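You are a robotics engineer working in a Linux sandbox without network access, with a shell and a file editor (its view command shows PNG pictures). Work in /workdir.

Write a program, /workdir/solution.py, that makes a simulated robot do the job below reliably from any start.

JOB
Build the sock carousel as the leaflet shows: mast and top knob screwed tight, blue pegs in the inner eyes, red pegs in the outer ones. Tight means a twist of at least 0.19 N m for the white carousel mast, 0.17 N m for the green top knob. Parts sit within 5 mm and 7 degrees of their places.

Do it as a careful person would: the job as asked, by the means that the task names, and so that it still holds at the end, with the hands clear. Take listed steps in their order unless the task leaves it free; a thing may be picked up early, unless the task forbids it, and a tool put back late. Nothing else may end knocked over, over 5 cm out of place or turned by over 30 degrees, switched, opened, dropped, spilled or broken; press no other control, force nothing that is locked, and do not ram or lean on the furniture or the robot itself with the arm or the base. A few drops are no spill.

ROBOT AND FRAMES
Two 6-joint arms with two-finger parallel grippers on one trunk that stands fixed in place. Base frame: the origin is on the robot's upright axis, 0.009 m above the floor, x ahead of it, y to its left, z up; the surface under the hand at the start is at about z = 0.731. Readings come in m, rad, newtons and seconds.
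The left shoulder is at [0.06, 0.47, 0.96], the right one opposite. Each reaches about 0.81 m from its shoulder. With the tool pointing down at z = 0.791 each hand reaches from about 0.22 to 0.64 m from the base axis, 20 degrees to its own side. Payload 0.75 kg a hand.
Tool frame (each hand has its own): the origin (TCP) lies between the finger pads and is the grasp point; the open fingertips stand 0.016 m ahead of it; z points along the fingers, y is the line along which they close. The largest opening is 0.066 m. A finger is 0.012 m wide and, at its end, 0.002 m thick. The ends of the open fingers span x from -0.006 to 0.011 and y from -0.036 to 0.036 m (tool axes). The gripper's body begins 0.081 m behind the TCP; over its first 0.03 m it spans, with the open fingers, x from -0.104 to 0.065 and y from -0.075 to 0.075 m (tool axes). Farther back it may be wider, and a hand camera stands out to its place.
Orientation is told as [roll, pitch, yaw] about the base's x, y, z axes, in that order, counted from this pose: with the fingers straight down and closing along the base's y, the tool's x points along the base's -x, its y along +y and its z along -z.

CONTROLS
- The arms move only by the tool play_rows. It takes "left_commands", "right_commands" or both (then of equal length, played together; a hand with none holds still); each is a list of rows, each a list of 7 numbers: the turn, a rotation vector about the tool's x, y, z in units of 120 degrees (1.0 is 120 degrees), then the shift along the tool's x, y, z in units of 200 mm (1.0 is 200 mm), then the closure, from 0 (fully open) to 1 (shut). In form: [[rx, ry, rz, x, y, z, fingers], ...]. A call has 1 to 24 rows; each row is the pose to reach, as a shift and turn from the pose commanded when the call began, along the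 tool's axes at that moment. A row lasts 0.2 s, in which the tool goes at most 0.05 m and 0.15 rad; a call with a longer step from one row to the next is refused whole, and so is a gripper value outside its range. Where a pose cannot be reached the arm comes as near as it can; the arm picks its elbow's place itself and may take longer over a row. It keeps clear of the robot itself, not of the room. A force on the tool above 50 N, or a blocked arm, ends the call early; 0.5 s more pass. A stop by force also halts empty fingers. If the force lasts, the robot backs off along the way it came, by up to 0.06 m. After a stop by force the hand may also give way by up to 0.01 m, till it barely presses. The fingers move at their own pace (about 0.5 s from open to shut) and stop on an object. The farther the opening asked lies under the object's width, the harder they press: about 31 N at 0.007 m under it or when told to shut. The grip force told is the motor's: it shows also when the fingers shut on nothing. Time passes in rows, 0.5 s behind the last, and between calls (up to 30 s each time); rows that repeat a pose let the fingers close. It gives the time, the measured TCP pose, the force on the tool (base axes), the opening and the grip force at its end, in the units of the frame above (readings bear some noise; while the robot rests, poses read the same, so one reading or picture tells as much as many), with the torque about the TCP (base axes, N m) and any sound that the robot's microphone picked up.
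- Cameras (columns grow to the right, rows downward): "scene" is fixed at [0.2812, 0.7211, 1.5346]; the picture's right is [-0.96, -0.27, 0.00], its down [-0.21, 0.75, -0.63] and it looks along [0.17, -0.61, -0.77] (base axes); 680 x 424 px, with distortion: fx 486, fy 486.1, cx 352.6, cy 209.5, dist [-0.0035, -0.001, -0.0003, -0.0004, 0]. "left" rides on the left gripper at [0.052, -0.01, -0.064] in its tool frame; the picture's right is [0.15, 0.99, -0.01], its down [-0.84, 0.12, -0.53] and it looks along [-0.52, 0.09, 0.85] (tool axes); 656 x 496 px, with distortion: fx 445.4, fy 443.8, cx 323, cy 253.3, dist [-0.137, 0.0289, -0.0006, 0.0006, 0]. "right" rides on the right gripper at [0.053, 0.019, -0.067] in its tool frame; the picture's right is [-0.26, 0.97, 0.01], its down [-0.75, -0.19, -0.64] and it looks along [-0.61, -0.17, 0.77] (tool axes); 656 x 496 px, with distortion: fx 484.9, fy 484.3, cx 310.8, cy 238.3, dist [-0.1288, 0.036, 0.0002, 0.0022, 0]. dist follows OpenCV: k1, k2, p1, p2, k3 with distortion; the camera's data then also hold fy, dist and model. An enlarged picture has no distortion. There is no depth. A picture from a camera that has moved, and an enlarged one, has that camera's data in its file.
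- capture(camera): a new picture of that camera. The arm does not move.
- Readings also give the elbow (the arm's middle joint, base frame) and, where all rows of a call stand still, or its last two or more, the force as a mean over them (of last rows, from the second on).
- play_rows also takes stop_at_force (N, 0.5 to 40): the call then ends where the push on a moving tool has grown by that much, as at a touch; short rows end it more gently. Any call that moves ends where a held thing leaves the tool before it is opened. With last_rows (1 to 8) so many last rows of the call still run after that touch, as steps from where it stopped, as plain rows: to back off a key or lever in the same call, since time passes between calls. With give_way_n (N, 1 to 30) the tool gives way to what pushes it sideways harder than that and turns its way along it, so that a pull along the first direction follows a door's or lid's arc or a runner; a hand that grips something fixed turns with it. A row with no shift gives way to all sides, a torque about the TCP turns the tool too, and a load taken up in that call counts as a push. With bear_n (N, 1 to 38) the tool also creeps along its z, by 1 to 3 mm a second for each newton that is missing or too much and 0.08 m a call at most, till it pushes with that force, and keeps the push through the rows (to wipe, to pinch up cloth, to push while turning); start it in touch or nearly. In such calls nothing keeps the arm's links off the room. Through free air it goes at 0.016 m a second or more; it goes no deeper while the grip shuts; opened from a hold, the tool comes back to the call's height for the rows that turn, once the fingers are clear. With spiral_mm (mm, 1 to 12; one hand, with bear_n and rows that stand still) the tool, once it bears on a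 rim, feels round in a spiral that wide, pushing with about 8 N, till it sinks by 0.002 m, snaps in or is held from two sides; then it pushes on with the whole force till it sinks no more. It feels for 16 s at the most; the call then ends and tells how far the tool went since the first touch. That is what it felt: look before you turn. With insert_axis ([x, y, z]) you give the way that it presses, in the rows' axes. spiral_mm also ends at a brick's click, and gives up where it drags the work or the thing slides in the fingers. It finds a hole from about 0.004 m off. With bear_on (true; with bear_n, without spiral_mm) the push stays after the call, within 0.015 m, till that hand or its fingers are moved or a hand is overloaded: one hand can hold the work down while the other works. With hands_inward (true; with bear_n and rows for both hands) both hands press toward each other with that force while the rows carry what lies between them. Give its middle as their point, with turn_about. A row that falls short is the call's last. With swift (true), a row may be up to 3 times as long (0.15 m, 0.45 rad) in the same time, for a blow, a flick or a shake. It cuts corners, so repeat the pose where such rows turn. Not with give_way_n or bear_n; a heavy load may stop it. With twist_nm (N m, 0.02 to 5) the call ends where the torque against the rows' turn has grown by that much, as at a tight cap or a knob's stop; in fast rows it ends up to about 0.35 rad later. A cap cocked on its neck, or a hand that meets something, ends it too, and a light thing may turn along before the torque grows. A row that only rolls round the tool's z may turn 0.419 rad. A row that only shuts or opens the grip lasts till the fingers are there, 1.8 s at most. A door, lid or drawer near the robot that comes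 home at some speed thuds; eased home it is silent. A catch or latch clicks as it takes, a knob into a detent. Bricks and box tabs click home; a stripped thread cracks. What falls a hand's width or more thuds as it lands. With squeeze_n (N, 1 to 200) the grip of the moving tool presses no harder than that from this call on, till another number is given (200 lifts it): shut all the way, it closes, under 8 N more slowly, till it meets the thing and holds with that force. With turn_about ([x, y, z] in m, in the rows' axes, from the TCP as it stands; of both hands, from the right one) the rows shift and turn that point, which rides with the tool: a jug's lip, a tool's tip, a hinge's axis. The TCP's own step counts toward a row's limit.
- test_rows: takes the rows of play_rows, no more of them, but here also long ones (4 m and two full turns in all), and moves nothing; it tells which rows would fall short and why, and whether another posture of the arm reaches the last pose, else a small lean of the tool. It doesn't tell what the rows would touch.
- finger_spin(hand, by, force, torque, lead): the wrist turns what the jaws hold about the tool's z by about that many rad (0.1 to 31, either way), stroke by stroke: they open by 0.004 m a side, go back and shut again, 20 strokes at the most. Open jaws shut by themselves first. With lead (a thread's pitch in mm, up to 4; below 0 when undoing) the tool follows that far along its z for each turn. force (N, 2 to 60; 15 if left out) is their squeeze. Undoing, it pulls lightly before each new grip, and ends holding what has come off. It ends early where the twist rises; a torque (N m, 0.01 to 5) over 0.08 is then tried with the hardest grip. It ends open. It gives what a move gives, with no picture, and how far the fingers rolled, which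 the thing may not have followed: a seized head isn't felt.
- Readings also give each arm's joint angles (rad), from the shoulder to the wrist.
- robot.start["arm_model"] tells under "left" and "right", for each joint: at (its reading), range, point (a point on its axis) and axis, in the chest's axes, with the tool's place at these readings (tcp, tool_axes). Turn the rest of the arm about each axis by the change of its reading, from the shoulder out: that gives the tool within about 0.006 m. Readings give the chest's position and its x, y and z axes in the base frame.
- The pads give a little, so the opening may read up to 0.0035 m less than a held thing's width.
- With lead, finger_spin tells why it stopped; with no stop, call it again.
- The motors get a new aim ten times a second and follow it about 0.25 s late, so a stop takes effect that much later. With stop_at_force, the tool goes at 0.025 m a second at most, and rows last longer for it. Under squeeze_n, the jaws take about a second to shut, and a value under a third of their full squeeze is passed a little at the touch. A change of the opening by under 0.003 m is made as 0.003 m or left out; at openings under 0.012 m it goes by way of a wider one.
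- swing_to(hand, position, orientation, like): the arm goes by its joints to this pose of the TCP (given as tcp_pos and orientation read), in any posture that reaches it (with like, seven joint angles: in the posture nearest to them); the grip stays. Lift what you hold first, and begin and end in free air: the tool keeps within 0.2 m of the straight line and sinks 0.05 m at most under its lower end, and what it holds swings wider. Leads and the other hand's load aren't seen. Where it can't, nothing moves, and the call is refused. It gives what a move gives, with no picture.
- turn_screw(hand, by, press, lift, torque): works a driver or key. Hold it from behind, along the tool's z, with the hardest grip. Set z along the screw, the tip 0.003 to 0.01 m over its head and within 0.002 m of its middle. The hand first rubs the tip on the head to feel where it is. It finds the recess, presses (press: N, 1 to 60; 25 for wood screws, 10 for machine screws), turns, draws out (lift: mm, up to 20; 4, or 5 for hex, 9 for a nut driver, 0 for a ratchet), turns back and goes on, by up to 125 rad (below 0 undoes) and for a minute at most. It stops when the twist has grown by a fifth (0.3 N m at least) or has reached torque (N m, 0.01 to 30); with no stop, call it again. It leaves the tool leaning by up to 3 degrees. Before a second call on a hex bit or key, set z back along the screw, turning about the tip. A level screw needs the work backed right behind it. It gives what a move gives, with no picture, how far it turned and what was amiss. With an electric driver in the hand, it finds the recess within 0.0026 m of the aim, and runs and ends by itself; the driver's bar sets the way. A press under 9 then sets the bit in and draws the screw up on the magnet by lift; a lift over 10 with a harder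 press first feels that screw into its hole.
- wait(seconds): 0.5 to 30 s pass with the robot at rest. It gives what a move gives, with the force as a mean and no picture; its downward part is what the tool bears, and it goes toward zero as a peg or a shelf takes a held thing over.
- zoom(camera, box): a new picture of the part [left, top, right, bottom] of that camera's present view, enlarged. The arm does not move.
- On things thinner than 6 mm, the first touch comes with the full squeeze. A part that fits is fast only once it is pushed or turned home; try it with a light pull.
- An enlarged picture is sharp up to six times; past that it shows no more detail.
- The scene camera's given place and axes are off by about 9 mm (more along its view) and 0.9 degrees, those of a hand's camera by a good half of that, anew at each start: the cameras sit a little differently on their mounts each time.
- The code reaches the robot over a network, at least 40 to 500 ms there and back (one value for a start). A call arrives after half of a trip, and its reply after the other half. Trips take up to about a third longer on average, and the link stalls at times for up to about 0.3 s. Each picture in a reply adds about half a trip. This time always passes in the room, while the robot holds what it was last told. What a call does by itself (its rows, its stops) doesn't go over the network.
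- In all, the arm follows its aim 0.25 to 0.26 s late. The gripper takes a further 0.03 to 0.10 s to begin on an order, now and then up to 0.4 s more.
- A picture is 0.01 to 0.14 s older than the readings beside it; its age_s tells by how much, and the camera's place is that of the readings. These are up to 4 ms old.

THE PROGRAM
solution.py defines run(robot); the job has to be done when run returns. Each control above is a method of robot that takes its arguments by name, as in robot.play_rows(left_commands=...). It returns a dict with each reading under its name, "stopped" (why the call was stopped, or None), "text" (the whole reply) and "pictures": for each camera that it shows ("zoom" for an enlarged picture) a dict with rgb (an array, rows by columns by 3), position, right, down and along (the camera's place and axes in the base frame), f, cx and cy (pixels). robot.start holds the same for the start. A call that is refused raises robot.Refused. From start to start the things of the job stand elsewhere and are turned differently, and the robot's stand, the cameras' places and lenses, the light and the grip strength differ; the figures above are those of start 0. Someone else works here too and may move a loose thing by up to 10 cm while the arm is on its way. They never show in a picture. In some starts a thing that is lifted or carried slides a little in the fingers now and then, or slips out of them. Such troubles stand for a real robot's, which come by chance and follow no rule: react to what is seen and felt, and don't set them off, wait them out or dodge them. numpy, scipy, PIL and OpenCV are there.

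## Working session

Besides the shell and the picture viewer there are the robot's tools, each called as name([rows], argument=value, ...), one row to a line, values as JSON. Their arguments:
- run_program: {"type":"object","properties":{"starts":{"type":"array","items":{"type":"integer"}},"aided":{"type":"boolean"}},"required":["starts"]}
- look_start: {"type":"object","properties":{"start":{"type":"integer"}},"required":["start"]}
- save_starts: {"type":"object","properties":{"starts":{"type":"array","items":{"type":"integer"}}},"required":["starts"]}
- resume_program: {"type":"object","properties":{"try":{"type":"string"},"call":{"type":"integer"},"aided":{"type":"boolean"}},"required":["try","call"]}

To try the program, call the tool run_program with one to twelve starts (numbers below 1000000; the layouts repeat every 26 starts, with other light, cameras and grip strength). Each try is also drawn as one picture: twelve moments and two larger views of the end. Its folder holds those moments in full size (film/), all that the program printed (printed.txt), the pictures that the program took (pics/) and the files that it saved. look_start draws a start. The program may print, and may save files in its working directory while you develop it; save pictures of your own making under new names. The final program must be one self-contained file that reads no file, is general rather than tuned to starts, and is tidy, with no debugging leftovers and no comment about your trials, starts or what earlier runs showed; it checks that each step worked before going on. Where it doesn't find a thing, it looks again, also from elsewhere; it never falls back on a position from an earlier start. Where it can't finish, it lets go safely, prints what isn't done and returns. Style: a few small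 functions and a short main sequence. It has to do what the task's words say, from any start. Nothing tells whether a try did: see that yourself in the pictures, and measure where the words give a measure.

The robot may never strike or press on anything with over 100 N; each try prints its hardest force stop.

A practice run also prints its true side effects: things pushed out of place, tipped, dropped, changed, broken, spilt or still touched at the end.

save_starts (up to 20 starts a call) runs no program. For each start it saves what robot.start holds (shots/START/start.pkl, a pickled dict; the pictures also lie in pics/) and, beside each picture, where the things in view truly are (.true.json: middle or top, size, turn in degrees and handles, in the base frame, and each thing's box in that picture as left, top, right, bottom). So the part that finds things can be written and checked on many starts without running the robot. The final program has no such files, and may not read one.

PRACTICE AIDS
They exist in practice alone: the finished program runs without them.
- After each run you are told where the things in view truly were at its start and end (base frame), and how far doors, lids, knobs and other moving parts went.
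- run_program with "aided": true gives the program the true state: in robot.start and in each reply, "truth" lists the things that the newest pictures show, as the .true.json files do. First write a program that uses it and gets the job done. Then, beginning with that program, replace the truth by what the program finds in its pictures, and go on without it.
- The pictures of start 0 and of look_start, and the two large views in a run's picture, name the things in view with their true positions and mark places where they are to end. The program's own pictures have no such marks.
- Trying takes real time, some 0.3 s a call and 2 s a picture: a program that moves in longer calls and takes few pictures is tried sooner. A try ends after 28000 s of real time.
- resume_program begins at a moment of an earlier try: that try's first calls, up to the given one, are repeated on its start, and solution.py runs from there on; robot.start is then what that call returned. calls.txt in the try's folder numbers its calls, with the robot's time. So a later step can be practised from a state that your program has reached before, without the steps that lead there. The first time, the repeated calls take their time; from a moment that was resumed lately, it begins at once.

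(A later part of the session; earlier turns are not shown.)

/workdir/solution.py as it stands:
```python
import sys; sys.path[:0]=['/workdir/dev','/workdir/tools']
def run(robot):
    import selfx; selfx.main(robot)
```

```bash
cd /workdir && cat src/50_hand.py src/55_bench.py src/60_stock.py
```

```text
# ---------------------------------------------------------------- one hand

OPEN = 66 * MM
SAG = np.array([0, 2.2, 1.55, 0, 0, 0]) / 1000
STIFFNESS = np.array([43, 265, 227, 78, 37, 10])
FRICTION = np.array([2.4, 5.5, 3.4, 1.5, 2.3, 3.5]) / 1000


def eased(count):
    return 0.5 - 0.5 * np.cos(np.pi * np.arange(1, count + 1) / count)


class Hand:
    """An arm with its gripper and camera. Poses and joint angles are the true ones unless called otherwise."""

    def __init__(self, robot, side, last_reply):
        self.robot, self.side, self.reply = robot, side, last_reply
        data = robot.start["pictures"][side]
        axes = Rotation.from_matrix(np.c_[data["right"], data["down"], data["along"]]).as_matrix()
        self.mount = self.told_mount = inv(self.told_pose()) @ frame(axes, data["position"])
        self.offsets, self.trim, self.colour_cast = np.zeros(6), np.zeros(6), np.array([0, -0.05])
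        self.aim, self.goal, self.opening = self.told_pose(), self.joints, OPEN
        self.load, self.hold, self.width = None, None, None

    def read(self, name):
        return np.array(self.reply[f"{self.side}_{name}"])

    def told_pose(self):
        return frame(Rotation.from_euler("xyz", self.read("orientation")).as_matrix() @ DOWN, self.read("tcp_pos"))

    def motor_joints(self):
        return inverse(self.side, self.told_pose())

    @property
    def joints(self):
        return self.motor_joints() + self.offsets

    @property
    def tool(self):
        return forward(self.side, self.joints)

    @property
    def gap(self):
        return float(self.read("finger_gap"))

    def holds(self):
        return bool(self.load) and self.gap > self.width - 7 * MM

    def command(self, q, step):
        """The pose to ask for so that the soft joints, moving by that step, come to these angles."""
        fore = 4.54 * np.sin(q[1] + q[2])
        load = np.array([0, 7.84 * np.sin(q[1]) + 1.41 * np.cos(q[1]) + fore, fore, 0, 0, 0])
        way = np.clip(step / (0.05 * abs(step[:5]).max() + 1e-6), -1, 1)
        return forward(self.side, q - self.offsets + self.trim - SAG * load + way * (FRICTION + 0.0008 * abs(load)))

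    def play(self, aims, **options):
        """Plays rows to these commanded poses; returns whether it got to the end."""
        rows = []
        for begin, end in zip([self.aim, *aims], aims):
            step = inv(begin) @ end
            rolls = norm(step[:3, 3]) + norm(step[:2, 2]) < 1e-7
            count = 1 + int(max(norm(step[:3, 3]) / 0.048, norm(rotvec(step)) / (0.41 if rolls else 0.147)))
            rows.extend(blend(begin, end, np.arange(1, count + 1) / count))
        for first in range(0, len(rows), 24):
            steps = inv(self.aim) @ rows[first:first + 24]
            numbers = np.c_[rotvec(steps) / (120 * DEG), steps[:, :3, 3] / 0.2, [1 - self.opening / OPEN] * len(steps)]
            self.reply.update(self.robot.play_rows(**{self.side + "_commands": numbers.tolist()}, **options))
            self.aim = self.aim @ steps[-1]
            if self.reply["stopped"]:
                self.aim, self.goal = self.told_pose(), self.joints
                break
        if self.load and not self.holds():
            raise Failed("the part slipped out of the fingers")
        return not self.reply["stopped"]

    def anchor(self):
        """Rows only give steps: this makes the commanded pose known again."""
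        axes = self.aim[:3, :3] @ DOWN
        orientation = np.array([np.arctan2(axes[2, 1], axes[2, 2]), -np.arcsin(np.clip(axes[2, 0], -1, 1)), heading(axes[:, 0])])
        self.reply.update(self.robot.swing_to(hand=self.side, position=self.aim[:3, 3].tolist(), orientation=orientation.tolist()))

    def follow(self, path, **options):
        aims = [self.command(q, step) for q, step in zip(path, np.diff([self.goal, *path], axis=0))]
        self.goal = path[-1]
        return self.play(aims, **options)

    def travel(self, path):
        """Moves along a path of the joints at an even speed."""
        poses = forward(self.side, path)
        steps = inv(poses[:-1]) @ poses[1:]
        rows = np.cumsum([0, *np.maximum(norm(steps[:, :3, 3], axis=1) / 0.03, norm(rotvec(steps), axis=1) / 0.095)])
        times = rows[-1] * eased(3 + int(rows[-1]))
        return self.follow(np.column_stack([np.interp(times, rows, angles) for angles in path.T]))

    def slide(self, pose, pace=12 * MM):
        """Moves straight, by about that much a row."""
        begin = forward(self.side, self.goal)
        step = inv(begin) @ pose
        count = 2 + int((norm(step[:3, 3]) + 0.2 * norm(rotvec(step))) / pace)
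        path = inverse(self.side, blend(begin, pose, eased(count)))
        if joint_room(path[-1]) < -0.12 or abs(np.diff([self.goal, *path], axis=0)).max() > 1:
            raise Failed("a pose is out of reach")
        return self.follow(path)

    def settle(self, pose, tolerance, point):
        """Each move ends a little off at random: repeats it until that point of the tool is near enough."""
        for patience in np.arange(8) * 0.25 * MM:
            if norm((apply(self.tool, point) - apply(pose, point)) * [1, 1, 0.6]) < tolerance + patience:
                return True
            self.goal = self.joints
            self.follow([inverse(self.side, pose)])
        return False

    def press(self, force, way=-Z, pose=None):
        """Pushes with about that force from where the tool stands, or through the pose; with 0 the arm rests without strain."""
        before, self.goal = [self.joints] * 2 if pose is None else inverse(self.side, shift([-MM * way, 0 * way]) @ pose)
        frames = np.array([shift(SHOULDER[self.side]), *chain(self.side, self.goal)])
        torques = np.cross(apply(frames[6], PAD * Z) - frames[:6, :3, 3], force * way)
        self.trim = np.einsum("ni,nij,nj->n", torques, frames[:6, :3, :3], JOINT_AXES) / STIFFNESS
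        return self.play([self.command(self.goal, self.goal - before)] * 2)

    def grip(self, opening, **options):
        self.opening = np.clip(opening, 0, OPEN)
        self.play([self.aim], **options)

    def capture(self):
        if self.load:
            self.load.pose = self.tool @ self.hold
        return Picture(self, self.robot.capture(camera=self.side)["pictures"][self.side])


# ---------------------------------------------------------------- the bench, and moving about over it

class Bench:
    """The hands, and what is known of the table and the things on it."""

    def __init__(self, robot):
        last_reply = dict(robot.start)
        self.hands = [Hand(robot, side, last_reply) for side in SHOULDER]
        self.errors = (Failed, robot.Refused)
        self.height, self.table = 0.75, np.ones(GRID)
        self.fixtures, self.loose, self.built = [Body(TRUNK, "black", np.eye(4))], [], []
        self.trays, self.tray_regions = [], {}
        self.not_home, self.setbacks = {}, 0

    @property
    def foot(self):
        return self.built[0]

    def bodies(self, *but):
        loads = [hand.load for hand in self.hands if hand.load]
        return [body for body in self.fixtures + self.trays + self.loose + self.built + loads if body not in but]

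    def in_view(self, *but):
        return self.bodies(*but) + [body for hand in self.hands if hand.load for body in fingers(hand.tool, hand.gap)]

    def model(self, step):
        return Body(step.shape, step.colour, np.eye(4), self.foot.scale)

    def build_in(self, part, seat):
        self.built.append(part)
        self.not_home[part] = seat

    def holder(self):
        return next((hand for hand in self.hands if hand.load), None)

    def other(self, hand):
        return self.hands[hand is self.hands[0]]

    def nearest_hand(self, point):
        return min(self.hands, key=lambda hand: norm(point - SHOULDER[hand.side]))

    def within_table(self, points):
        return look_up(self.table, cells_of(points[..., :2] - CORNER))


def of_kind(bodies, step):
    return [body for body in bodies if (body.shape, body.colour) == (step.shape, step.colour)]


def hand_balls(hand, q, gap, with_load):
    """Centres and radii of balls that cover the fingers, the gripper, its cameras, the forearm and the load."""
    balls = [(0, y, -92, 27) for y in (-54, -27, 0, 27, 54)] + [(55, hand.mount[1, 3] / MM, -75, 23)]
    balls += [(-80, 0, -130, 42), (-40, 0, -112, 28), (0, 0, -130, 40), (0, 0, -170, 40)]
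    for sign, z in itertools.product((1, -1), (15.2, 11, 5, -3, -14, -28, -45, -62)):
        sections = finger(sign, gap / MM).sections / MM
        length, radius, x, y = (np.interp(z, sections[:, 0], column) for column in sections.T[2:])
        balls += [(x + k * (length - radius), y, z, radius) for k in (-1, 0, 1)]
    if hand.load and with_load:
        outside = hand.load.at(hand.hold).to_world(hand.load.shape.edges[:, 0]) / MM
        balls += [(*point, 3) for point in outside[::len(outside) // 30]]
    balls, frames = np.array(balls) * MM, chain(hand.side, q)
    forearm = apply(frames[2], np.outer(np.arange(6), -0.05 * Z))
    return np.concatenate([apply(frames[5], balls[:, :3]), forearm], -2), np.r_[balls[:, 3], [0.04] * 6]


def room_at(bench, hand, points, ignored=(), planning=False):
    """How far the points are from everything but this hand and its load. Plans leave out an idle other hand."""
    room = np.minimum(points[..., 2] - bench.height + MM, 0.07)
    for body in bench.bodies(hand.load, *ignored):
        local = body.to_local(points.reshape(-1, 3)).reshape(points.shape)
        near = np.maximum(body.shape.low - local, local - body.shape.high).max(-1) < room
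        room[near] = np.minimum(room[near], body.shape.distance(local[near]) * body.scale)
    other = bench.other(hand)
    if other.load or not planning:
        centres, radii = hand_balls(other, other.goal, other.gap, with_load=False)
        room = np.minimum(room, (cdist(points.reshape(-1, 3), centres) - radii).min(1).reshape(room.shape))
    return room


def clearance(bench, hand, q, gap, ignored=(), planning=False):
    centres, radii = hand_balls(hand, q, gap, with_load=not planning)
    return room_at(bench, hand, centres, ignored, planning) - radii


def effort(bench, hand, poses, gap, ignored=()):
    """How awkward each series of tool poses is; infinite where it is out of reach or in collision."""
    q = inverse(hand.side, poses)
    able = (joint_room(q).min(-1) > 0.03) & (abs(np.diff(q, axis=-2)).max((-1, -2), initial=0) < 0.9)
    q, costs = q[able], np.full(able.shape, np.inf)
    if able.any():
        room = clearance(bench, hand, q, gap, ignored, planning=True).min(-2)
        strain = 1.5 * ramp(q[..., 2], 1.1, 0.45) ** 2 + ramp(q[..., 4], 0.7, 0.2) + abs(q) @ [0, 0, 0, 0.15, 0, 0.05]
        crowding = 0.1 * np.sum(ramp(room, 8 * MM, 0) ** 2, -1) + ramp(joint_room(q).min(-1), 0.15, 0)
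        costs[able] = np.where(room.min(-1) > -0.5 * MM, strain.mean(-1) + crowding, np.inf)
    return costs + random.uniform(0, 0.3 * min(bench.setbacks, 3), costs.shape)


def route(bench, hand, goal):
    """A path of the joints that keeps clear of things, and keeps a load over the table."""
    shares = np.linspace(0, 1, 36)
    straight = hand.goal + np.outer(shares, goal - hand.goal)
    detours, trials = np.sin(np.pi * np.outer(shares, [1, 2, 3])) / [1, 2, 3], np.zeros((1, 3, 6))
    for spread in np.geomspace(0.3, 0.08, 8):
        paths = straight + detours @ trials
        room, tool = clearance(bench, hand, paths, max(hand.gap, hand.opening)).min(-1), forward(hand.side, paths)[..., :3, 3]
        wanted = np.minimum(*[room[0, k] + 0.25 * norm(tool - tool[0, k], axis=-1) for k in (0, -1)]).clip(None, 25 * MM)
        lack = np.maximum(wanted - room, 0) / (10 * MM) + 50 * np.maximum(min(0, joint_room(straight).min()) - joint_room(paths), 0)
        faults = np.sum(lack ** 2 + (0.1 * ramp(bench.within_table(tool), 0.04, 0) if hand.load else 0), 1)
        best = np.argmin(faults + norm(trials, axis=(1, 2)))
        if faults[best] < 0.7:
            break
        trials = trials[best] + np.r_[0 * trials[:1], random.normal(0, spread, (40, 3, 6)) * [0.6, 1, 1, 0.5, 1, 0.2]]
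    if room[best].min() < min(0, room[0, 0], room[0, -1]) - 3 * MM:
        raise Failed("there is no clear way for the arm")
    return paths[best]


def go(bench, hand, goal):
    if abs(goal - hand.goal).max() > 1e-3:
        if not hand.travel(route(bench, hand, goal)):
            raise Failed(f"the {hand.side} arm was stopped: {hand.reply['stopped']}")
        hand.anchor()


def park(bench, hand):
    go(bench, hand, PARKED * MIRROR[hand.side])


def go_to(bench, hand, pose):
    if not bench.other(hand).load:
        park(bench, bench.other(hand))
    go(bench, hand, inverse(hand.side, pose))


# ---------------------------------------------------------------- taking stock

def survey(bench):
    """Pictures of the whole table by both hands; after a setback they are taken from other places."""
    pictures = []
    for hand in bench.hands:
        park(bench, bench.other(hand))
        if not hand.load:
            hand.opening = OPEN
        for q in SURVEY * MIRROR[hand.side] + random.normal(0, 0.04 * min(bench.setbacks, 2), SURVEY.shape):
            if joint_room(q) > 0 and clearance(bench, hand, q, OPEN).min() > 20 * MM:
                go(bench, hand, q)
                pictures.append(hand.capture())
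    return pictures


def look_around(bench, hand, point, count, slant=35 * DEG):
    """Close pictures of a point from so many sides, at about that angle from above."""
    yaw, tilt, roll = np.array(combinations(range(0, 360, 20), range(5, 90, 20), range(0, 360, 45))) * DEG
    ahead = apply(hand.mount, np.array([0, -0.04, 0.22]))
    poses = shift(point) @ turn(Z, yaw) @ turn(Y, tilt) @ frame(DOWN) @ turn(Z, roll) @ shift(-ahead)
    sights, chosen = unit(apply(poses, hand.mount[:3, 3]) - point), []
    costs = effort(bench, hand, shift(np.r_[np.eye(3), -np.eye(3)] * 15 * MM) @ poses[:, None], OPEN)
    costs += 5 * ramp(abs(angle_between(sights, Z) - slant), 10 * DEG, 45 * DEG)
    on_the_way = point + np.linspace(0.03 * sights, 0.2 * sights, 18)
    costs += 5 * ramp(room_at(bench, hand, on_the_way, planning=True).min(0), 8 * MM, 0)
    while len(chosen) < count and costs.min() < np.inf:
        chosen.append(costs.argmin())
        costs += 5 * ramp(angle_between(sights, sights[chosen[-1]]), 1.3 * slant, 0)
    hand.opening, pictures = OPEN, []
    while chosen:
        chosen.sort(key=lambda k: norm(inverse(hand.side, poses[k]) - hand.goal))
        go_to(bench, hand, poses[chosen.pop(0)])
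        pictures.append(hand.capture())
    return pictures


def shows_well(bench, picture, body, point):
    return picture.shows(point, border=25) and outline(body, picture, bench.bodies() + picture.covers)[1].sum() > 30


def find_foot(bench, pictures, scale, scale_slack):
    model = Body(FOOT, "green", np.eye(4), scale)
    for poses in itertools.islice(guesses(model, pictures, np.arange(0.72, 0.81, VOXEL), bench.table > 0, bench.fixtures), 3):
        foot, slack = model.at(poses[0]), (0, 0, 0, 0.02, 0.02, 0.02, scale_slack)
        fit([foot], pictures, reach=10 * MM, slack=slack)
        if fit([foot], pictures, slack=slack).share > 0.4:
            return foot
    raise Failed("the foot is not to be found")


def get_bearings(bench):
    """Calibrates the arms and finds the table, the leaflet, the trays, the foot and the parts."""
    pictures = survey(bench)
    leaflet = find_leaflet(calibrate(bench.hands, pictures))
    for hand, sheet in itertools.product(bench.hands, leaflet):
        white_balance(hand, pictures, sheet)
    bench.fixtures[1:] = leaflet
    foot = find_foot(bench, pictures, 1.0, 0.1)
    bench.built, bench.height = [foot], foot.point()[2]
    bench.table = find_table(plan_view(pictures, bench.height + 4 * MM), foot)
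    find_parts(bench, pictures)
    peg_side = np.sign(sum(part.core[1] - foot.core[1] for part in bench.loose if part.shape is PEG))
    for shape, side in ((PEG_TRAY, peg_side), (ARM_TRAY, -peg_side)):
        bench.tray_regions[shape] = (bench.table > 9 * MM) & (side * (CELLS[..., 1] - foot.core[1]) > 0.08)
    find_trays(bench, pictures)


def find_trays(bench, pictures):
    view = plan_view(pictures, bench.height + 4 * MM)
    bench.trays = [find_tray(view, region, shape, bench.foot) for shape, region in bench.tray_regions.items()]


def search_heights(bench):
    return np.arange(bench.height, max(bench.height + 0.15, *(part.core[2] + 0.06 for part in bench.built)), VOXEL)


def find_parts(bench, pictures):
    bench.loose = []
    for step in STEPS:
        count = COUNT[step.shape] - len(of_kind(bench.bodies(), step))
        if count > 0:
            bench.loose += find(bench.model(step), count, pictures, search_heights(bench), bench.table > 0, bench.bodies())


def find_carousel(bench, pictures):
    """Finds where the carousel stands and how it is turned."""
    displace(bench.built, shift(find_foot(bench, pictures, bench.foot.scale, 0).point() - bench.foot.point()))
    spins, scores = about(bench.foot.point(), turn(Z, np.arange(0, 360, 3) * DEG)), 0
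    for part, p in itertools.product(bench.built, pictures):
        points = apply(spins, part.to_world(part.shape.inside))
        scores += np.sum(p.likeness(part.colour, sample(p.rgb, p.project(points))) * p.shows(points), 1)
    displace(bench.built, spins[scores.argmax()])
    fit(bench.built, pictures, reach=8 * MM, slack=CAROUSEL_SLACK)


def take_stock(bench, step):
    """Finds the carousel, what is in the seats of this step, and the loose parts anew."""
    pictures, model = survey(bench), bench.model(step)
    bench.built, bench.not_home = [part for part in bench.built if part not in bench.not_home], {}
    find_carousel(bench, pictures)
    if not bench.holder():
        supposed = {model.at(resting_pose(seat, step, model)): seat for seat in free_seats(bench, step)}
        bench.loose = [*supposed, *(part for part in bench.loose if not any(map(part.overlaps, supposed)))]
        for part, seat in supposed.items():
            if look_into(bench, step, seat, part):
                bench.build_in(part, seat)
    find_trays(bench, pictures)
    find_parts(bench, pictures)


def inspect(bench, part):
    """Makes sure from close by how a part lies."""
    pictures = look_around(bench, bench.nearest_hand(part.core), part.core, 5)
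    near = (bench.table > 0) & (norm(CELLS - part.core[:2], axis=2) < 0.09 + part.core[2] - bench.height)
    found = find(part, 1, pictures, search_heights(bench), near, bench.bodies(part))
    if not found:
        raise Failed("a part is not where it seemed to be")
    part.pose, part.share = found[0].pose, 1.0


CAROUSEL_SLACK = (0, 0, 0.1, 0.01, 0.01, 0.002, 0)


def slack_of(part):
    return 0.07, 0.07, 0.7 if part.shape is PEG else 0.1, 0.005, 0.005, 0.002, 0


def locate(bench, part, pictures, pivot=None):
    """Measures a loose or held part anew."""
    part.share = best_fit([part], pictures, bench.in_view(), slack_of(part), part.core if pivot is None else pivot)
    if part.share < 0.4:
        raise Failed("a part is not where it was")


def locate_carousel(bench, part, pictures):
    """Measures the carousel anew; returns that part of it as it sits within its play."""
    best_fit(bench.built, pictures, bench.in_view(), CAROUSEL_SLACK, bench.foot.point())
    seen = part.at(part.pose)
    if best_fit([seen], pictures, bench.in_view(part), (0.003, 0.015, 0.03, 0.002, 0.002, 0.001, 0), part.point()) < 0.4:
        raise Failed("the carousel is not where it was")
    return seen


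def is_in_seat(bench, step, seat, part, pictures):
    """Whether the pictures show the part in that seat; if so, it is measured there."""
    seen = seat._replace(base=locate_carousel(bench, seat.base, pictures))
    trials = [part.at(shift(height * Z) @ resting_pose(seen, step, part)) for height in np.arange(-step.rise, 6 * MM, 5 * MM)]
    guided = *slack_of(part)[:3], 0.3 * MM, 0.3 * MM, 4 * MM, 0
    matches = [fit([trial], pictures, bench.in_view(part), slack=guided, pivot=entry(seen, step, trial)) for trial in trials]
    match, best = max(zip(matches, trials), key=lambda pair: pair[0].count)
    if match.share < 0.5 or not sits_in(best, seen.base.place(seat.pose), step.rise):
        return False
    part.pose = seat.base.pose @ inv(seen.base.pose) @ best.pose if part.shape is PEG else resting_pose(seat, step, best)
    return True


def look_into(bench, step, seat, part):
    point = entry(seat, step, part)
    return is_in_seat(bench, step, seat, part, look_around(bench, bench.nearest_hand(point), point, 2, 55 * DEG))
```

```bash
cd /workdir && cat src/65_plan.py src/90_main.py
```

```text
# ---------------------------------------------------------------- planning how a part gets to its seat

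Seat = namedtuple("Seat", "base pose")
Move = namedtuple("Move", "cost hand body pose width")
NO_MOVE = Move(np.inf, None, None, None, None)
LIFT, STAND_OFF, HOVER, PLAY = 90 * MM, 60 * MM, 25 * MM, 12 * MM
HAND_OVER = 12


def cheapest(moves):
    return min(moves, key=lambda move: move.cost, default=NO_MOVE)


def spun_like(pose, model, keyed):
    """The pose; unless it is keyed, turned about its axis to come nearest to the model."""
    apart = pose[:3, :3].T @ model[:3, :3]
    return pose if keyed else pose @ turn(Z, np.arctan2(apart[1, 0] - apart[0, 1], apart[0, 0] + apart[1, 1]))


def sits_in(part, pose, rise=0.0):
    """Whether the part has that pose, or stands about the rise over it."""
    apart = inv(pose) @ part.place(SYMMETRY[part.shape])
    apart = apart[norm(rotvec(apart), axis=1).argmin()]
    miss = apply(apart, part.shape.core) - part.shape.core
    askew = norm(rotvec(apart)) if part.shape is ARM else angle_between(apart[:3, 2], Z)
    return norm(miss[:2]) < 4 * MM and -5 * MM < miss[2] < 3.5 * MM + 1.5 * rise and askew < (7 + rise / MM) * DEG


def resting_pose(seat, step, part):
    """The pose nearest to its present one in which the part rests in the seat."""
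    poses = seat.base.place(seat.pose @ shift(step.rise * Z) @ SYMMETRY[part.shape])
    return spun_like(poses[np.argmax(poses[:, :3, 2] @ part.axis)], part.pose, keyed=part.shape is ARM)


def entry(seat, step, part):
    """The seat's mouth or, once the part has sunk past it, the point under it at the part's height."""
    mouth = seat.base.place(seat.pose @ shift((step.rise + step.depth) * Z))[:3, 3]
    return np.r_[mouth[:2], min(mouth[2], part.core[2])]


def free_seats(bench, step):
    return [Seat(base, pose) for base in bench.built if base.shape is step.base for pose in step.seats
            if not any(sits_in(part, base.place(pose), step.rise) for part in of_kind(bench.built, step))]


def grip_poses(part, grip):
    return part.place(SYMMETRY[part.shape] @ grip.pose) @ shift(-PAD)


def plan_take(bench, hand, part, grip, lift=LIFT):
    poses, width = grip_poses(part, grip), grip.width * part.scale
    way = [poses @ shift(-STAND_OFF * k * Z) for k in (1, 0.4, 0)] + [shift(lift * k * Z) @ poses for k in (0.4, 1)]
    costs = effort(bench, hand, np.stack(way, -3), min(width + PLAY, OPEN)) + 3 * abs(poses[:, 2, 1]) + grip.cost
    return Move(costs.min(), hand, part, poses[costs.argmin()], width)


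def seated_poses(bench, step, seat):
    """The poses that a part may have when it is let go. The hub is to face the hand that puts in the arms."""
    if step.shape is not HUB:
        return seat.base.place(seat.pose @ shift(step.rise * Z) @ SYMMETRY[step.shape])
    arms = [part.core for part in bench.loose if part.shape is ARM] or [seat.base.core]
    facing = heading(seat.base.point() - SHOULDER[bench.nearest_hand(np.mean(arms, 0)).side]) - seat.base.yaw
    return seat.base.place(seat.pose @ turn(Z, facing + sum(combinations(range(0, 360, 90), (-20, 0, 20))) * DEG))


def plan_put(bench, hand, step, hold, width):
    moves = []
    for seat in free_seats(bench, step):
        poses = seated_poses(bench, step, seat) @ inv(hold)
        way = [shift(height * Z) @ poses for height in (step.depth + HOVER + 10 * MM, step.depth / 2, 0)]
        costs = effort(bench, hand, np.stack(way + [poses @ shift(-STAND_OFF * 0.7 * Z)], -3), min(width + PLAY * 0.7, OPEN))
        costs += 1.5 * ramp(bench.within_table(seat.base.place(seat.pose)[:3, 3]), 0.03, 0)
        moves.append(Move(costs.min(), hand, seat, poses[costs.argmin()], width))
    return cheapest(moves)


def cost_of_putting(bench, hand, step, part, grip):
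    hold = inv(grip_poses(part, grip)[0]) @ part.pose
    return min(plan_put(bench, hand, step, hold, grip.width * part.scale).cost, HAND_OVER)


def plan_transfer(bench, step):
    """The best way to take one of the step's parts such that it can also be put on."""
    best = NO_MOVE
    for grip, hand in itertools.product(sorted(GRIPS[step.shape], key=lambda grip: grip.cost), bench.hands):
        take = cheapest(plan_take(bench, hand, part, grip) for part in of_kind(bench.loose, step) if grip.cost < best.cost)
        if take.cost < best.cost:
            best = cheapest([best, take._replace(cost=take.cost + cost_of_putting(bench, hand, step, take.body, grip))])
    return best


def plan_hand_over(bench, giver, step):
    """Where the giver is to hold its load, and how the other hand is to take it there."""
    taker, part, before = bench.other(giver), giver.load, (giver.goal, giver.load.pose)
    places = random.uniform([0.25, -0.2, bench.height + 0.12], [0.55, 0.2, bench.height + 0.38], (4000, 3))
    poses = frame(Rotation.from_quat(random.normal(size=(4000, 4))).as_matrix(), places)
    costs = effort(bench, giver, np.stack([poses, poses @ shift(-STAND_OFF * Z)], 1), OPEN)
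    costs += 9 * ramp(room_at(bench, giver, apply(poses @ giver.hold, part.shape.around[:30]), planning=True).min(1), 0.04, 0.02)
    costs += 3 * ramp(bench.within_table(places), 0.1, 0) + random.uniform(0, 1, len(poses))
    ways = [grip._replace(cost=grip.cost + cost_of_putting(bench, taker, step, part, grip)) for grip in GRIPS[part.shape]]
    best, offer = NO_MOVE, None
    for k in costs.argsort()[:min(40, np.sum(costs < 5))]:
        giver.goal, part.pose = inverse(giver.side, poses[k]), poses[k] @ giver.hold
        take = cheapest(plan_take(bench, taker, part, grip, lift=0) for grip in ways if grip.cost < best.cost)
        if take.cost < best.cost:
            best, offer = take, poses[k]
    giver.goal, part.pose = before
    if offer is None:
        raise Failed("the part cannot be brought to a seat")
    return offer, best


def best_spin(bench, plan):
    """The angle by which to turn the carousel first, if that makes the planned move much easier."""
    costs = {0: plan().cost}
    if costs[0] > 1.6 and any(part.shape is ARM for part in bench.built):
        for angle in np.array([-135, -90, -45, 45, 90, 135, 180]) * DEG:
            spin = about(bench.foot.point(), turn(Z, angle))
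            costs[angle] = 0.8 + 0.1 * abs(angle) + 0.1 * plan_spin(bench, angle).cost
            displace(bench.built, spin)
            costs[angle] += plan().cost
            displace(bench.built, inv(spin))
    return min(costs, key=costs.get)


def arc(bench, angle, count):
    return about(bench.foot.point(), turn(Z, angle * np.r_[0, eased(count)]))


def plan_lead(bench, parts, ways, motions):
    """The best of these ways to grip one of these parts of the carousel and lead it through the motions."""
    moves, motions = [], np.r_[motions, shift(40 * MM * Z) @ motions[-1:]]
    for hand, part, grip in itertools.product([hand for hand in bench.hands if not hand.load], parts, ways):
        poses, width = grip_poses(part, grip), grip.width * part.scale
        costs = effort(bench, hand, np.stack([poses @ shift(-STAND_OFF * Z), poses], 1), width + PLAY) + grip.cost
        costs += effort(bench, hand, motions @ poses[:, None], width + PLAY, bench.built)
        moves.append(Move(costs.min(), hand, part, poses[costs.argmin()], width))
    return cheapest(moves)


def plan_spin(bench, angle):
    return plan_lead(bench, [part for part in bench.built if part.shape is ARM], SPIN_GRIPS, arc(bench, angle, 9))


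def free_floor(bench, *but):
    """For each cell, how far it is from the table's edge and from all that stands there."""
    points, taken = np.dstack([CELLS, np.full(GRID, bench.height)]), bench.table < 0
    for body in bench.bodies(*but):
        taken |= np.minimum(body.distance(points), body.distance(points + 8 * MM * Z)) < 0
    return VOXEL * ndimage.distance_transform_edt(~taken)


def plan_put_down(bench, hand):
    """The tool's pose with its load at rest on a free spot of the table."""
    part, room = hand.load, free_floor(bench, hand.load)
    rests = turn(Z, random.uniform(0, 7, 5000)) @ random.choice(list(tippings(part)), 5000)
    lowest = apply(rests, part.shape.edges[::20, 0] * part.scale)[..., 2].min(1)
    cells = random.choice(np.argwhere(room > 0.035), 5000)
    poses = shift(np.c_[CORNER + VOXEL * cells, bench.height - lowest]) @ rests @ inv(hand.hold)
    costs = effort(bench, hand, np.stack([shift(LIFT * Z) @ poses, poses, poses @ shift(-STAND_OFF * Z)], 1), OPEN)
    costs += 3 * ramp(look_up(room, cells), 0.1, 0.035) + 5 * abs(poses[:, 1, 3]) - 3 * rests[:, 2, 2] ** 99
    if costs.min() == np.inf:
        raise Failed("there is no place to put the part down")
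    return poses[costs.argmin()]


def best_stand(bench):
    """The way to slide the foot so that one hand stands upright over it and the other reaches it too, and the gain."""
    foot, ways = bench.foot, np.dstack([CELLS - bench.foot.point()[:2], np.zeros(GRID)])
    room = free_floor(bench, *bench.built) - FOOT.high[0] * foot.scale
    on_the_way = look_up(room, cells_of(np.linspace(foot.point()[:2], CELLS, 12) - CORNER))
    near, far = np.sort([norm(CELLS - shoulder[:2], axis=2) for shoulder in SHOULDER.values()], 0)
    costs = (np.maximum(near - 0.49, 0) / 0.04) ** 2 + (np.maximum(far - 0.57, 0) / 0.07) ** 2 + norm(ways, axis=2)
    costs += 2 * ramp(room, 25 * MM, 5 * MM) ** 2 + 100 * (on_the_way.min(0) < np.minimum(on_the_way[0] - VOXEL, 8 * MM))
    gain = look_up(costs, cells_of(foot.point()[:2] - CORNER)) - costs.min()
    return ways[np.unravel_index(costs.argmin(), GRID)], gain


# ---------------------------------------------------------------- the job

def is_done(bench, step):
    return len(of_kind(bench.built, step)) == COUNT[step.shape] and not of_kind(bench.not_home, step)


def fetch(bench, step):
    """Picks up a part for this step; returns the hand that holds it."""
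    if step.shape is MAST:
        bring_foot_in_reach(bench)
    for part in of_kind(bench.loose, step):
        if part.share < (0.45 if part.upright else 1):
            inspect(bench, part)
    move = turn_to_suit(bench, lambda: plan_transfer(bench, step))
    pick_up(bench, move)
    return move.hand


def advance(bench, step):
    """Puts the step's next part on or, if that is done, brings it home."""
    if not bench.not_home:
        return put_on(bench, choose_seat(bench, bench.holder() or fetch(bench, step), step), step)
    part = next(iter(bench.not_home))
    if step.shape is PEG:
        press_home(bench, step, part)
    elif step.shape in SCREW_GRIPS:
        screw_home(bench, part)
    part.pose = resting_pose(bench.not_home.pop(part), step._replace(rise=0), part)


def free_hands(bench, keep_load):
    for hand in bench.hands:
        if hand.holds():
            if not keep_load:
                put_down(bench, hand)
        elif hand.load or clearance(bench, hand, hand.joints, hand.gap).min() < 15 * MM:
            let_go(hand)


def persist(bench, action, *step):
    """Does it; after a setback in a step it frees the hands and looks at everything again, then it tries anew."""
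    for bench.setbacks in range(7):
        try:
            if bench.setbacks and step:
                free_hands(bench, keep_load=bench.setbacks % 2 == 1)
                take_stock(bench, *step)
            return action(bench, *step)
        except bench.errors as error:
            reason = error
            print(f"Setback: {reason}")
    raise Failed(reason)


def raise_hands(bench):
    for hand in bench.hands:
        hand.travel(np.linspace(hand.goal, hand.goal - [0, 0.25, 0, 0, 0, 0], 9))


def run(robot):
    bench = Bench(robot)
    try:
        raise_hands(bench)
        persist(bench, get_bearings)
        for step in STEPS:
            while not is_done(bench, step):
                persist(bench, advance, step)
    except bench.errors as error:
        print(f"Giving up: {error}. Not done: {', '.join(step.name for step in STEPS if not is_done(bench, step))}.")
        with contextlib.suppress(*bench.errors):
            free_hands(bench, keep_load=False)
    for hand in bench.hands:
        with contextlib.suppress(*bench.errors):
            park(bench, hand)
```

```bash
cd /workdir && cat src/70_act.py
```

```text
# ---------------------------------------------------------------- handling the parts

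def approach(bench, move):
    """Brings the open fingers round the body, which is measured anew on the way."""
    if move.cost == np.inf:
        raise Failed("no hand can get at the part")
    hand, body, planned = move.hand, move.body, move.body.pose
    hand.opening = min(move.width + PLAY, OPEN)
    go_to(bench, hand, move.pose @ shift(-STAND_OFF * Z))
    for back in (25 * MM, 0):
        (locate_carousel if body in bench.built else locate)(bench, body, [hand.capture()])
        goal = spun_like(body.pose, planned, keyed=body.shape in (HUB, ARM)) @ inv(planned) @ move.pose
        if not back:
            hand.settle(goal @ shift(-24 * MM * Z), 0.6 * MM + 0.1 * (hand.opening - move.width), PAD)
        hand.slide(goal @ shift(-back * Z))
    if not hand.settle(goal, 1.2 * MM, PAD):
        raise Failed("something is in the fingers' way")


def shut_on(hand, width, squeeze=200):
    hand.grip(0, squeeze_n=squeeze)
    if not -6 * MM < hand.gap - width < 3 * MM:
        raise Failed("the fingers did not close on the part")


def let_go(hand):
    """Opens the fingers a little and draws them back."""
    hand.load = None
    hand.press(0)
    hand.grip(hand.gap + PLAY)
    hand.slide(hand.tool @ shift(-STAND_OFF * 0.7 * Z))


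def check_load(bench, hand):
    """Measures how the part lies in the fingers; returns the picture."""
    picture = hand.capture()
    locate(bench, hand.load, [picture], apply(hand.tool, PAD))
    hand.hold = inv(hand.tool) @ hand.load.pose
    return picture


def watch_load(bench, hand, point):
    """Pictures by the other hand, shifted so that both hands agree on where the part is gripped."""
    pictures = look_around(bench, bench.other(hand), point, 2, 55 * DEG)
    check_load(bench, hand)
    locate(bench, hand.load, pictures, apply(hand.tool, PAD))
    mismatch = shift(apply(hand.tool, PAD) - apply(hand.load.pose @ inv(hand.hold), PAD))
    for picture in pictures:
        picture.camera = mismatch @ picture.camera
        displace(picture.covers, mismatch)
    displace([hand.load], mismatch)
    hand.hold = inv(hand.tool) @ hand.load.pose
    return pictures


def measure_seat(bench, move, step):
    """Measures the held part and the seat in the same pictures; returns the seat as seen."""
    hand, seat = move.hand, move.body
    pictures = [check_load(bench, hand)]
    point = entry(seat, step, hand.load)
    if not shows_well(bench, pictures[0], seat.base, point):
        pictures = watch_load(bench, hand, point)
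    return seat._replace(base=locate_carousel(bench, seat.base, pictures))


def has_entered(bench, move, step, left):
    """In doubt it goes by the height left to the hand. A peg is never drawn back: it would pull the carousel over."""
    try:
        seat, part = measure_seat(bench, move, step), move.hand.load
    except Failed:
        return left < 3 * MM or step.shape is PEG
    aside, left = norm(part.to_local(entry(seat, step, part))[:2]), (part.pose - resting_pose(seat, step, part))[2, 3]
    return aside < (8 if step.shape is PEG else 3.5) * MM and left < max(3.5 * MM, 0.45 * step.depth)


def take(bench, move):
    hand = move.hand
    approach(bench, move)
    hold = inv(hand.tool) @ move.body.pose
    shut_on(hand, move.width)
    hand.load, hand.hold, hand.width = move.body, hold, move.width


def pick_up(bench, move):
    take(bench, move)
    bench.loose.remove(move.body)
    move.hand.slide(shift(LIFT * Z) @ move.hand.tool)
    check_load(bench, move.hand)


def hand_over(bench, giver, step):
    offer, move = plan_hand_over(bench, giver, step)
    go_to(bench, giver, offer)
    giver.load.pose = offer @ giver.hold
    take(bench, move)
    let_go(giver)
    check_load(bench, move.hand)


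def lower(hand, goal):
    """Goes down to the goal in short steps for as long as nothing stops it; returns the height left."""
    left = hand.tool[2, 3] - goal[2, 3]
    while left > 0.8 * MM:
        hand.slide(shift(max(left - 11 * MM, -1.5 * MM) * Z) @ goal, 6 * MM)
        before, left = left, hand.tool[2, 3] - goal[2, 3]
        if before - left < 0.8 * MM:
            break
    return left


def line_up(bench, move, step, nudge):
    """Holds the part just over its seat; returns the tool's pose with the part in it."""
    hand, part = move.hand, move.hand.load
    for tolerance in (3, 3, 3.5, 4, 5, 6):
        goal = shift(nudge) @ resting_pose(measure_seat(bench, move, step), step, part) @ inv(hand.hold)
        above, tip = shift((step.depth * part.scale + 4 * MM) * Z) @ goal, hand.hold[:3, 3]
        miss = apply(above, tip) - apply(hand.tool, tip)
        if norm(miss) < tolerance * MM and norm(rotvec(inv(above) @ hand.tool)) < tolerance * DEG:
            hand.settle(above, 0.7 * MM, tip)
            return goal
        if norm(miss[:2]) > 6 * MM:
            hand.slide(shift(max(-miss[2], 0) * Z) @ above)
        hand.slide(above)
        if not hand.settle(above, 1.8 * MM, tip):
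            break
    raise Failed("the part would not line up with its seat")


def look_back(bench, hand, step, part):
    """Checks a part that has just been let go; in doubt it looks from two more sides."""
    seat, picture = bench.not_home[part], hand.capture()
    in_sight = all(shows_well(bench, picture, body, part.core) for body in (part, seat.base))
    if not (in_sight and is_in_seat(bench, step, seat, part, [picture]) or look_into(bench, step, seat, part)):
        raise Failed("the part did not stay in its seat")


def choose_seat(bench, hand, step):
    """The move that puts the hand's load on; where there is none, the other hand takes the load over."""
    for _ in range(3):
        move = turn_to_suit(bench, lambda: plan_put(bench, hand, step, hand.hold, hand.width))
        if move.cost < np.inf:
            return move
        hand_over(bench, hand, step)
        hand = bench.other(hand)
    raise Failed("no seat is within reach")


def put_on(bench, move, step):
    hand, part, depth = move.hand, move.hand.load, step.depth * bench.foot.scale
    go_to(bench, hand, shift((depth + HOVER) * Z) @ move.pose)
    for nudge in np.array([0 * X, 0 * X, X, -X, Y, -Y]) * 1.8 * MM:
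        goal = line_up(bench, move, step, apply(turn(Z, heading(move.pose[:3, 1]) + np.pi / 2), nudge))
        if has_entered(bench, move, step, lower(hand, goal)):
            break
        hand.slide(shift((depth + 8 * MM) * Z) @ goal)
    else:
        raise Failed("the part would not go in")
    part.pose = resting_pose(move.body, step, part)
    bench.build_in(part, move.body)
    let_go(hand)
    look_back(bench, hand, step, part)


def put_down(bench, hand):
    pose = plan_put_down(bench, hand)
    go_to(bench, hand, shift(LIFT * Z) @ pose)
    lower(hand, pose)
    hand.load.pose = hand.tool @ hand.hold
    bench.loose.append(hand.load)
    let_go(hand)


def spin_carousel(bench, angle):
    move = plan_spin(bench, angle)
    hand = move.hand
    approach(bench, move)
    hand.grip(move.width + 3 * MM)
    spins = arc(bench, angle, 4 + int(abs(angle) / 0.07))
    arrived = hand.follow(inverse(hand.side, spins @ hand.tool))
    displace(bench.built, spins[-1])
    let_go(hand)
    locate_carousel(bench, move.body, [hand.capture()])
    if not arrived:
        raise Failed("the carousel would not turn")


def turn_to_suit(bench, plan):
    """Turns the carousel where that helps the move much; returns the move."""
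    angle = best_spin(bench, plan)
    if angle:
        spin_carousel(bench, angle)
    return plan()


def drag_foot(bench, move, way):
    hand, most = move.hand, np.array([0.2, 0.03, 0.03, 0.08, 0.1, 0.05])
    approach(bench, move)
    shut_on(hand, move.width)
    begin = hand.tool
    for goal in inverse(hand.side, shift(np.outer(np.r_[eased(3 + int(norm(way) / 0.015)), 1, 1], way)) @ begin):
        hand.follow(np.linspace(hand.goal, goal, 4)[1:])
        hand.trim = np.clip(hand.trim + 0.6 * (goal - hand.joints), -most, most)
        if hand.gap < move.width - 7 * MM:
            break
    displace(bench.built, shift((hand.tool - begin)[:3, 3] * [1, 1, 0]))
    let_go(hand)
    locate_carousel(bench, bench.foot, [hand.capture()])


def bring_foot_in_reach(bench):
    for _ in range(3):
        way, gain = best_stand(bench)
        move = plan_lead(bench, [bench.foot], DRAG_GRIPS, shift(np.outer([0, 0.5, 1], way))) if gain > 0.6 else NO_MOVE
        if move.cost < np.inf:
            drag_foot(bench, move, way)


# ---------------------------------------------------------------- screwing and pressing home

SCREW_GRIPS = {MAST: (133, 34 * MM), KNOB: (12, 29 * MM)}
PITCH, STROKE, TIGHT = 1.25 * MM, 5.4, 0.36
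ROLL, DROOP = np.eye(6)[5], 7 * DEG


def screw_pose(hand, part, roll):
    centre = part.point(z=SCREW_GRIPS[part.shape][0]) + PAD * Z
    return shift(centre) @ turn(Z, heading(centre - SHOULDER[hand.side])) @ frame(DOWN) @ turn(Z, roll)


def regrip(bench, hand, part, roll, squeeze):
    """Rolls the open hand back, centres it on the part and grips again."""
    width = SCREW_GRIPS[part.shape][1] * part.scale
    hand.press(0)
    hand.grip(width + PLAY)
    hand.follow([hand.goal + ROLL * share * (roll - hand.goal[5]) for share in np.linspace(0, 1, 4)])
    hand.anchor()
    hand.settle(screw_pose(hand, locate_carousel(bench, part, [hand.capture()]), roll), 0.8 * MM, PAD * Z)
    hand.press(0)
    shut_on(hand, width, squeeze)


def run_down(hand):
    """One light stroke; returns whether the part still ran freely."""
    hand.press(11)
    return hand.follow(hand.goal + np.outer(np.linspace(0, STROKE, 41)[1:], ROLL), twist_nm=0.12)


def pull_tight(hand):
    """Bears down, so that the foot does not turn along, and twists in small steps; returns whether it got tight."""
    hand.press(24)
    for q in hand.goal + np.outer(np.arange(1, 50) * 0.015, ROLL):
        hand.follow([q] * 3)
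        if hand.read("ft_torque")[2] > TIGHT:
            return True
    return False


def screw_home(bench, part):
    bring_foot_in_reach(bench)
    hand, seat = bench.nearest_hand(bench.foot.point()), bench.not_home[part]
    approach(bench, Move(0, hand, part, screw_pose(hand, part, -STROKE / 2), SCREW_GRIPS[part.shape][1] * part.scale))
    for _ in range(16):
        regrip(bench, hand, part, -STROKE / 2, 16)
        ran_freely = run_down(hand)
        left = (part.pose - seat.base.place(seat.pose))[2, 3]
        displace([part], shift(-min(left, PITCH * (hand.joints[5] + STROKE / 2) / (2 * np.pi)) * Z))
        if not ran_freely:
            break
    regrip(bench, hand, part, -0.5, 200)
    is_tight = pull_tight(hand)
    let_go(hand)
    hand.slide(shift(30 * MM * Z) @ hand.tool)
    if not is_tight or not sits_in(locate_carousel(bench, part, [hand.capture()]), seat.base.place(seat.pose)):
        raise Failed("the part did not screw down tight")


def push_along(hand, pose, way, most):
    """Pushes along a line through the pose; whenever the tool stops sinking it pushes harder, up to that force."""
    force = 3
    while force <= most and norm(hand.read("force")) < 43:
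        left = (pose - hand.tool)[:3, 3] @ way
        if left < -16 * MM or not hand.press(force, way, shift(-left * way) @ pose):
            break
        force += 3 * (left - (pose - hand.tool)[:3, 3] @ way < 1.5 * MM)
    hand.press(0)


def press_home(bench, step, peg):
    """The eye grips the peg and its arm droops under the push, so the hand tilts along with it."""
    seat = bench.not_home[peg]
    droop = lambda: about(seat.base.point(z=8), turn(seat.base.pose[:3, 1], np.array([0, DROOP])))
    for most in (27, 33, 36):
        move = turn_to_suit(bench, lambda: plan_lead(bench, [peg], PRESS_GRIPS, droop() @ shift(-15 * MM * Z)))
        approach(bench, move)
        hand = move.hand
        home = spun_like(seat.base.place(seat.pose), peg.pose, keyed=False)
        level = home @ inv(peg.pose) @ hand.tool
        shut_on(hand, move.width)
        push_along(hand, droop()[1] @ level, -(droop()[1] @ home)[:3, 2], most)
        hand.slide(level)
        peg.pose = home
        let_go(hand)
        look_back(bench, hand, step, peg)
        if sits_in(peg, seat.base.place(seat.pose)):
            return
    raise Failed("the peg would not go home")
```

```bash
cd /workdir && cat tools/dev.sh tools/sum.sh tools/lg.sh tools/ed.py; ls dev; cat dev/trace.py 2>/dev/null | head -220
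```

```text
# tools/dev.sh "args of tracer.run"
cat > /workdir/solution.py <<EOF
import sys; sys.path[:0]=['/workdir/dev','/workdir/tools']
def run(robot):
    import tracer; tracer.run(robot,$1)
EOF
for d in /workdir/runs/$1_*; do echo == ${d##*/}; grep -E "FAILED|NOTE|END|TILTS|REFUSED|spin_car|hand_over|put_down" $d/log.txt | grep -v "torque grew" | sed 's/the commanded pose.*//; s/play_rows stopped in row//' | cut -c1-200; done
# lg.sh RUN_START from to
awk -v a=$2 -v b=$3 '$1>=a && $1<=b' /workdir/runs/$1/log.txt | cut -c1-${4:-180}
import re
def sub(f,a,b):
    f='/workdir/'+f if '/' in f else [g for g in __import__('glob').glob('/workdir/src/*.py') if f in g][0]
    s=open(f).read(); assert s.count(a)==1,(f,a,s.count(a)); open(f,'w').write(s.replace(a,b))
def fn(name,text):
    "replace the top-level def of that name in src"
    for f in sorted(__import__('glob').glob('/workdir/src/*.py')):
        s=open(f).read(); m=re.search(r'^def %s\(.*?(?=^\S|\Z)'%name,s,re.S|re.M)
        if m:
            open(f,'w').write(s[:m.start()]+(text.strip('\n')+'\n\n\n' if text.strip() else '')+s[m.end():]); return
    raise KeyError(name)
__pycache__
cal0.py
cks.py
dims.py
findtest.py
grav.py
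hand0.py
kin.py
lib.py
lib0.py
mess.py
mock.py
models.py
pegx.py
selfx.py
sfm.py
tracer.py
```

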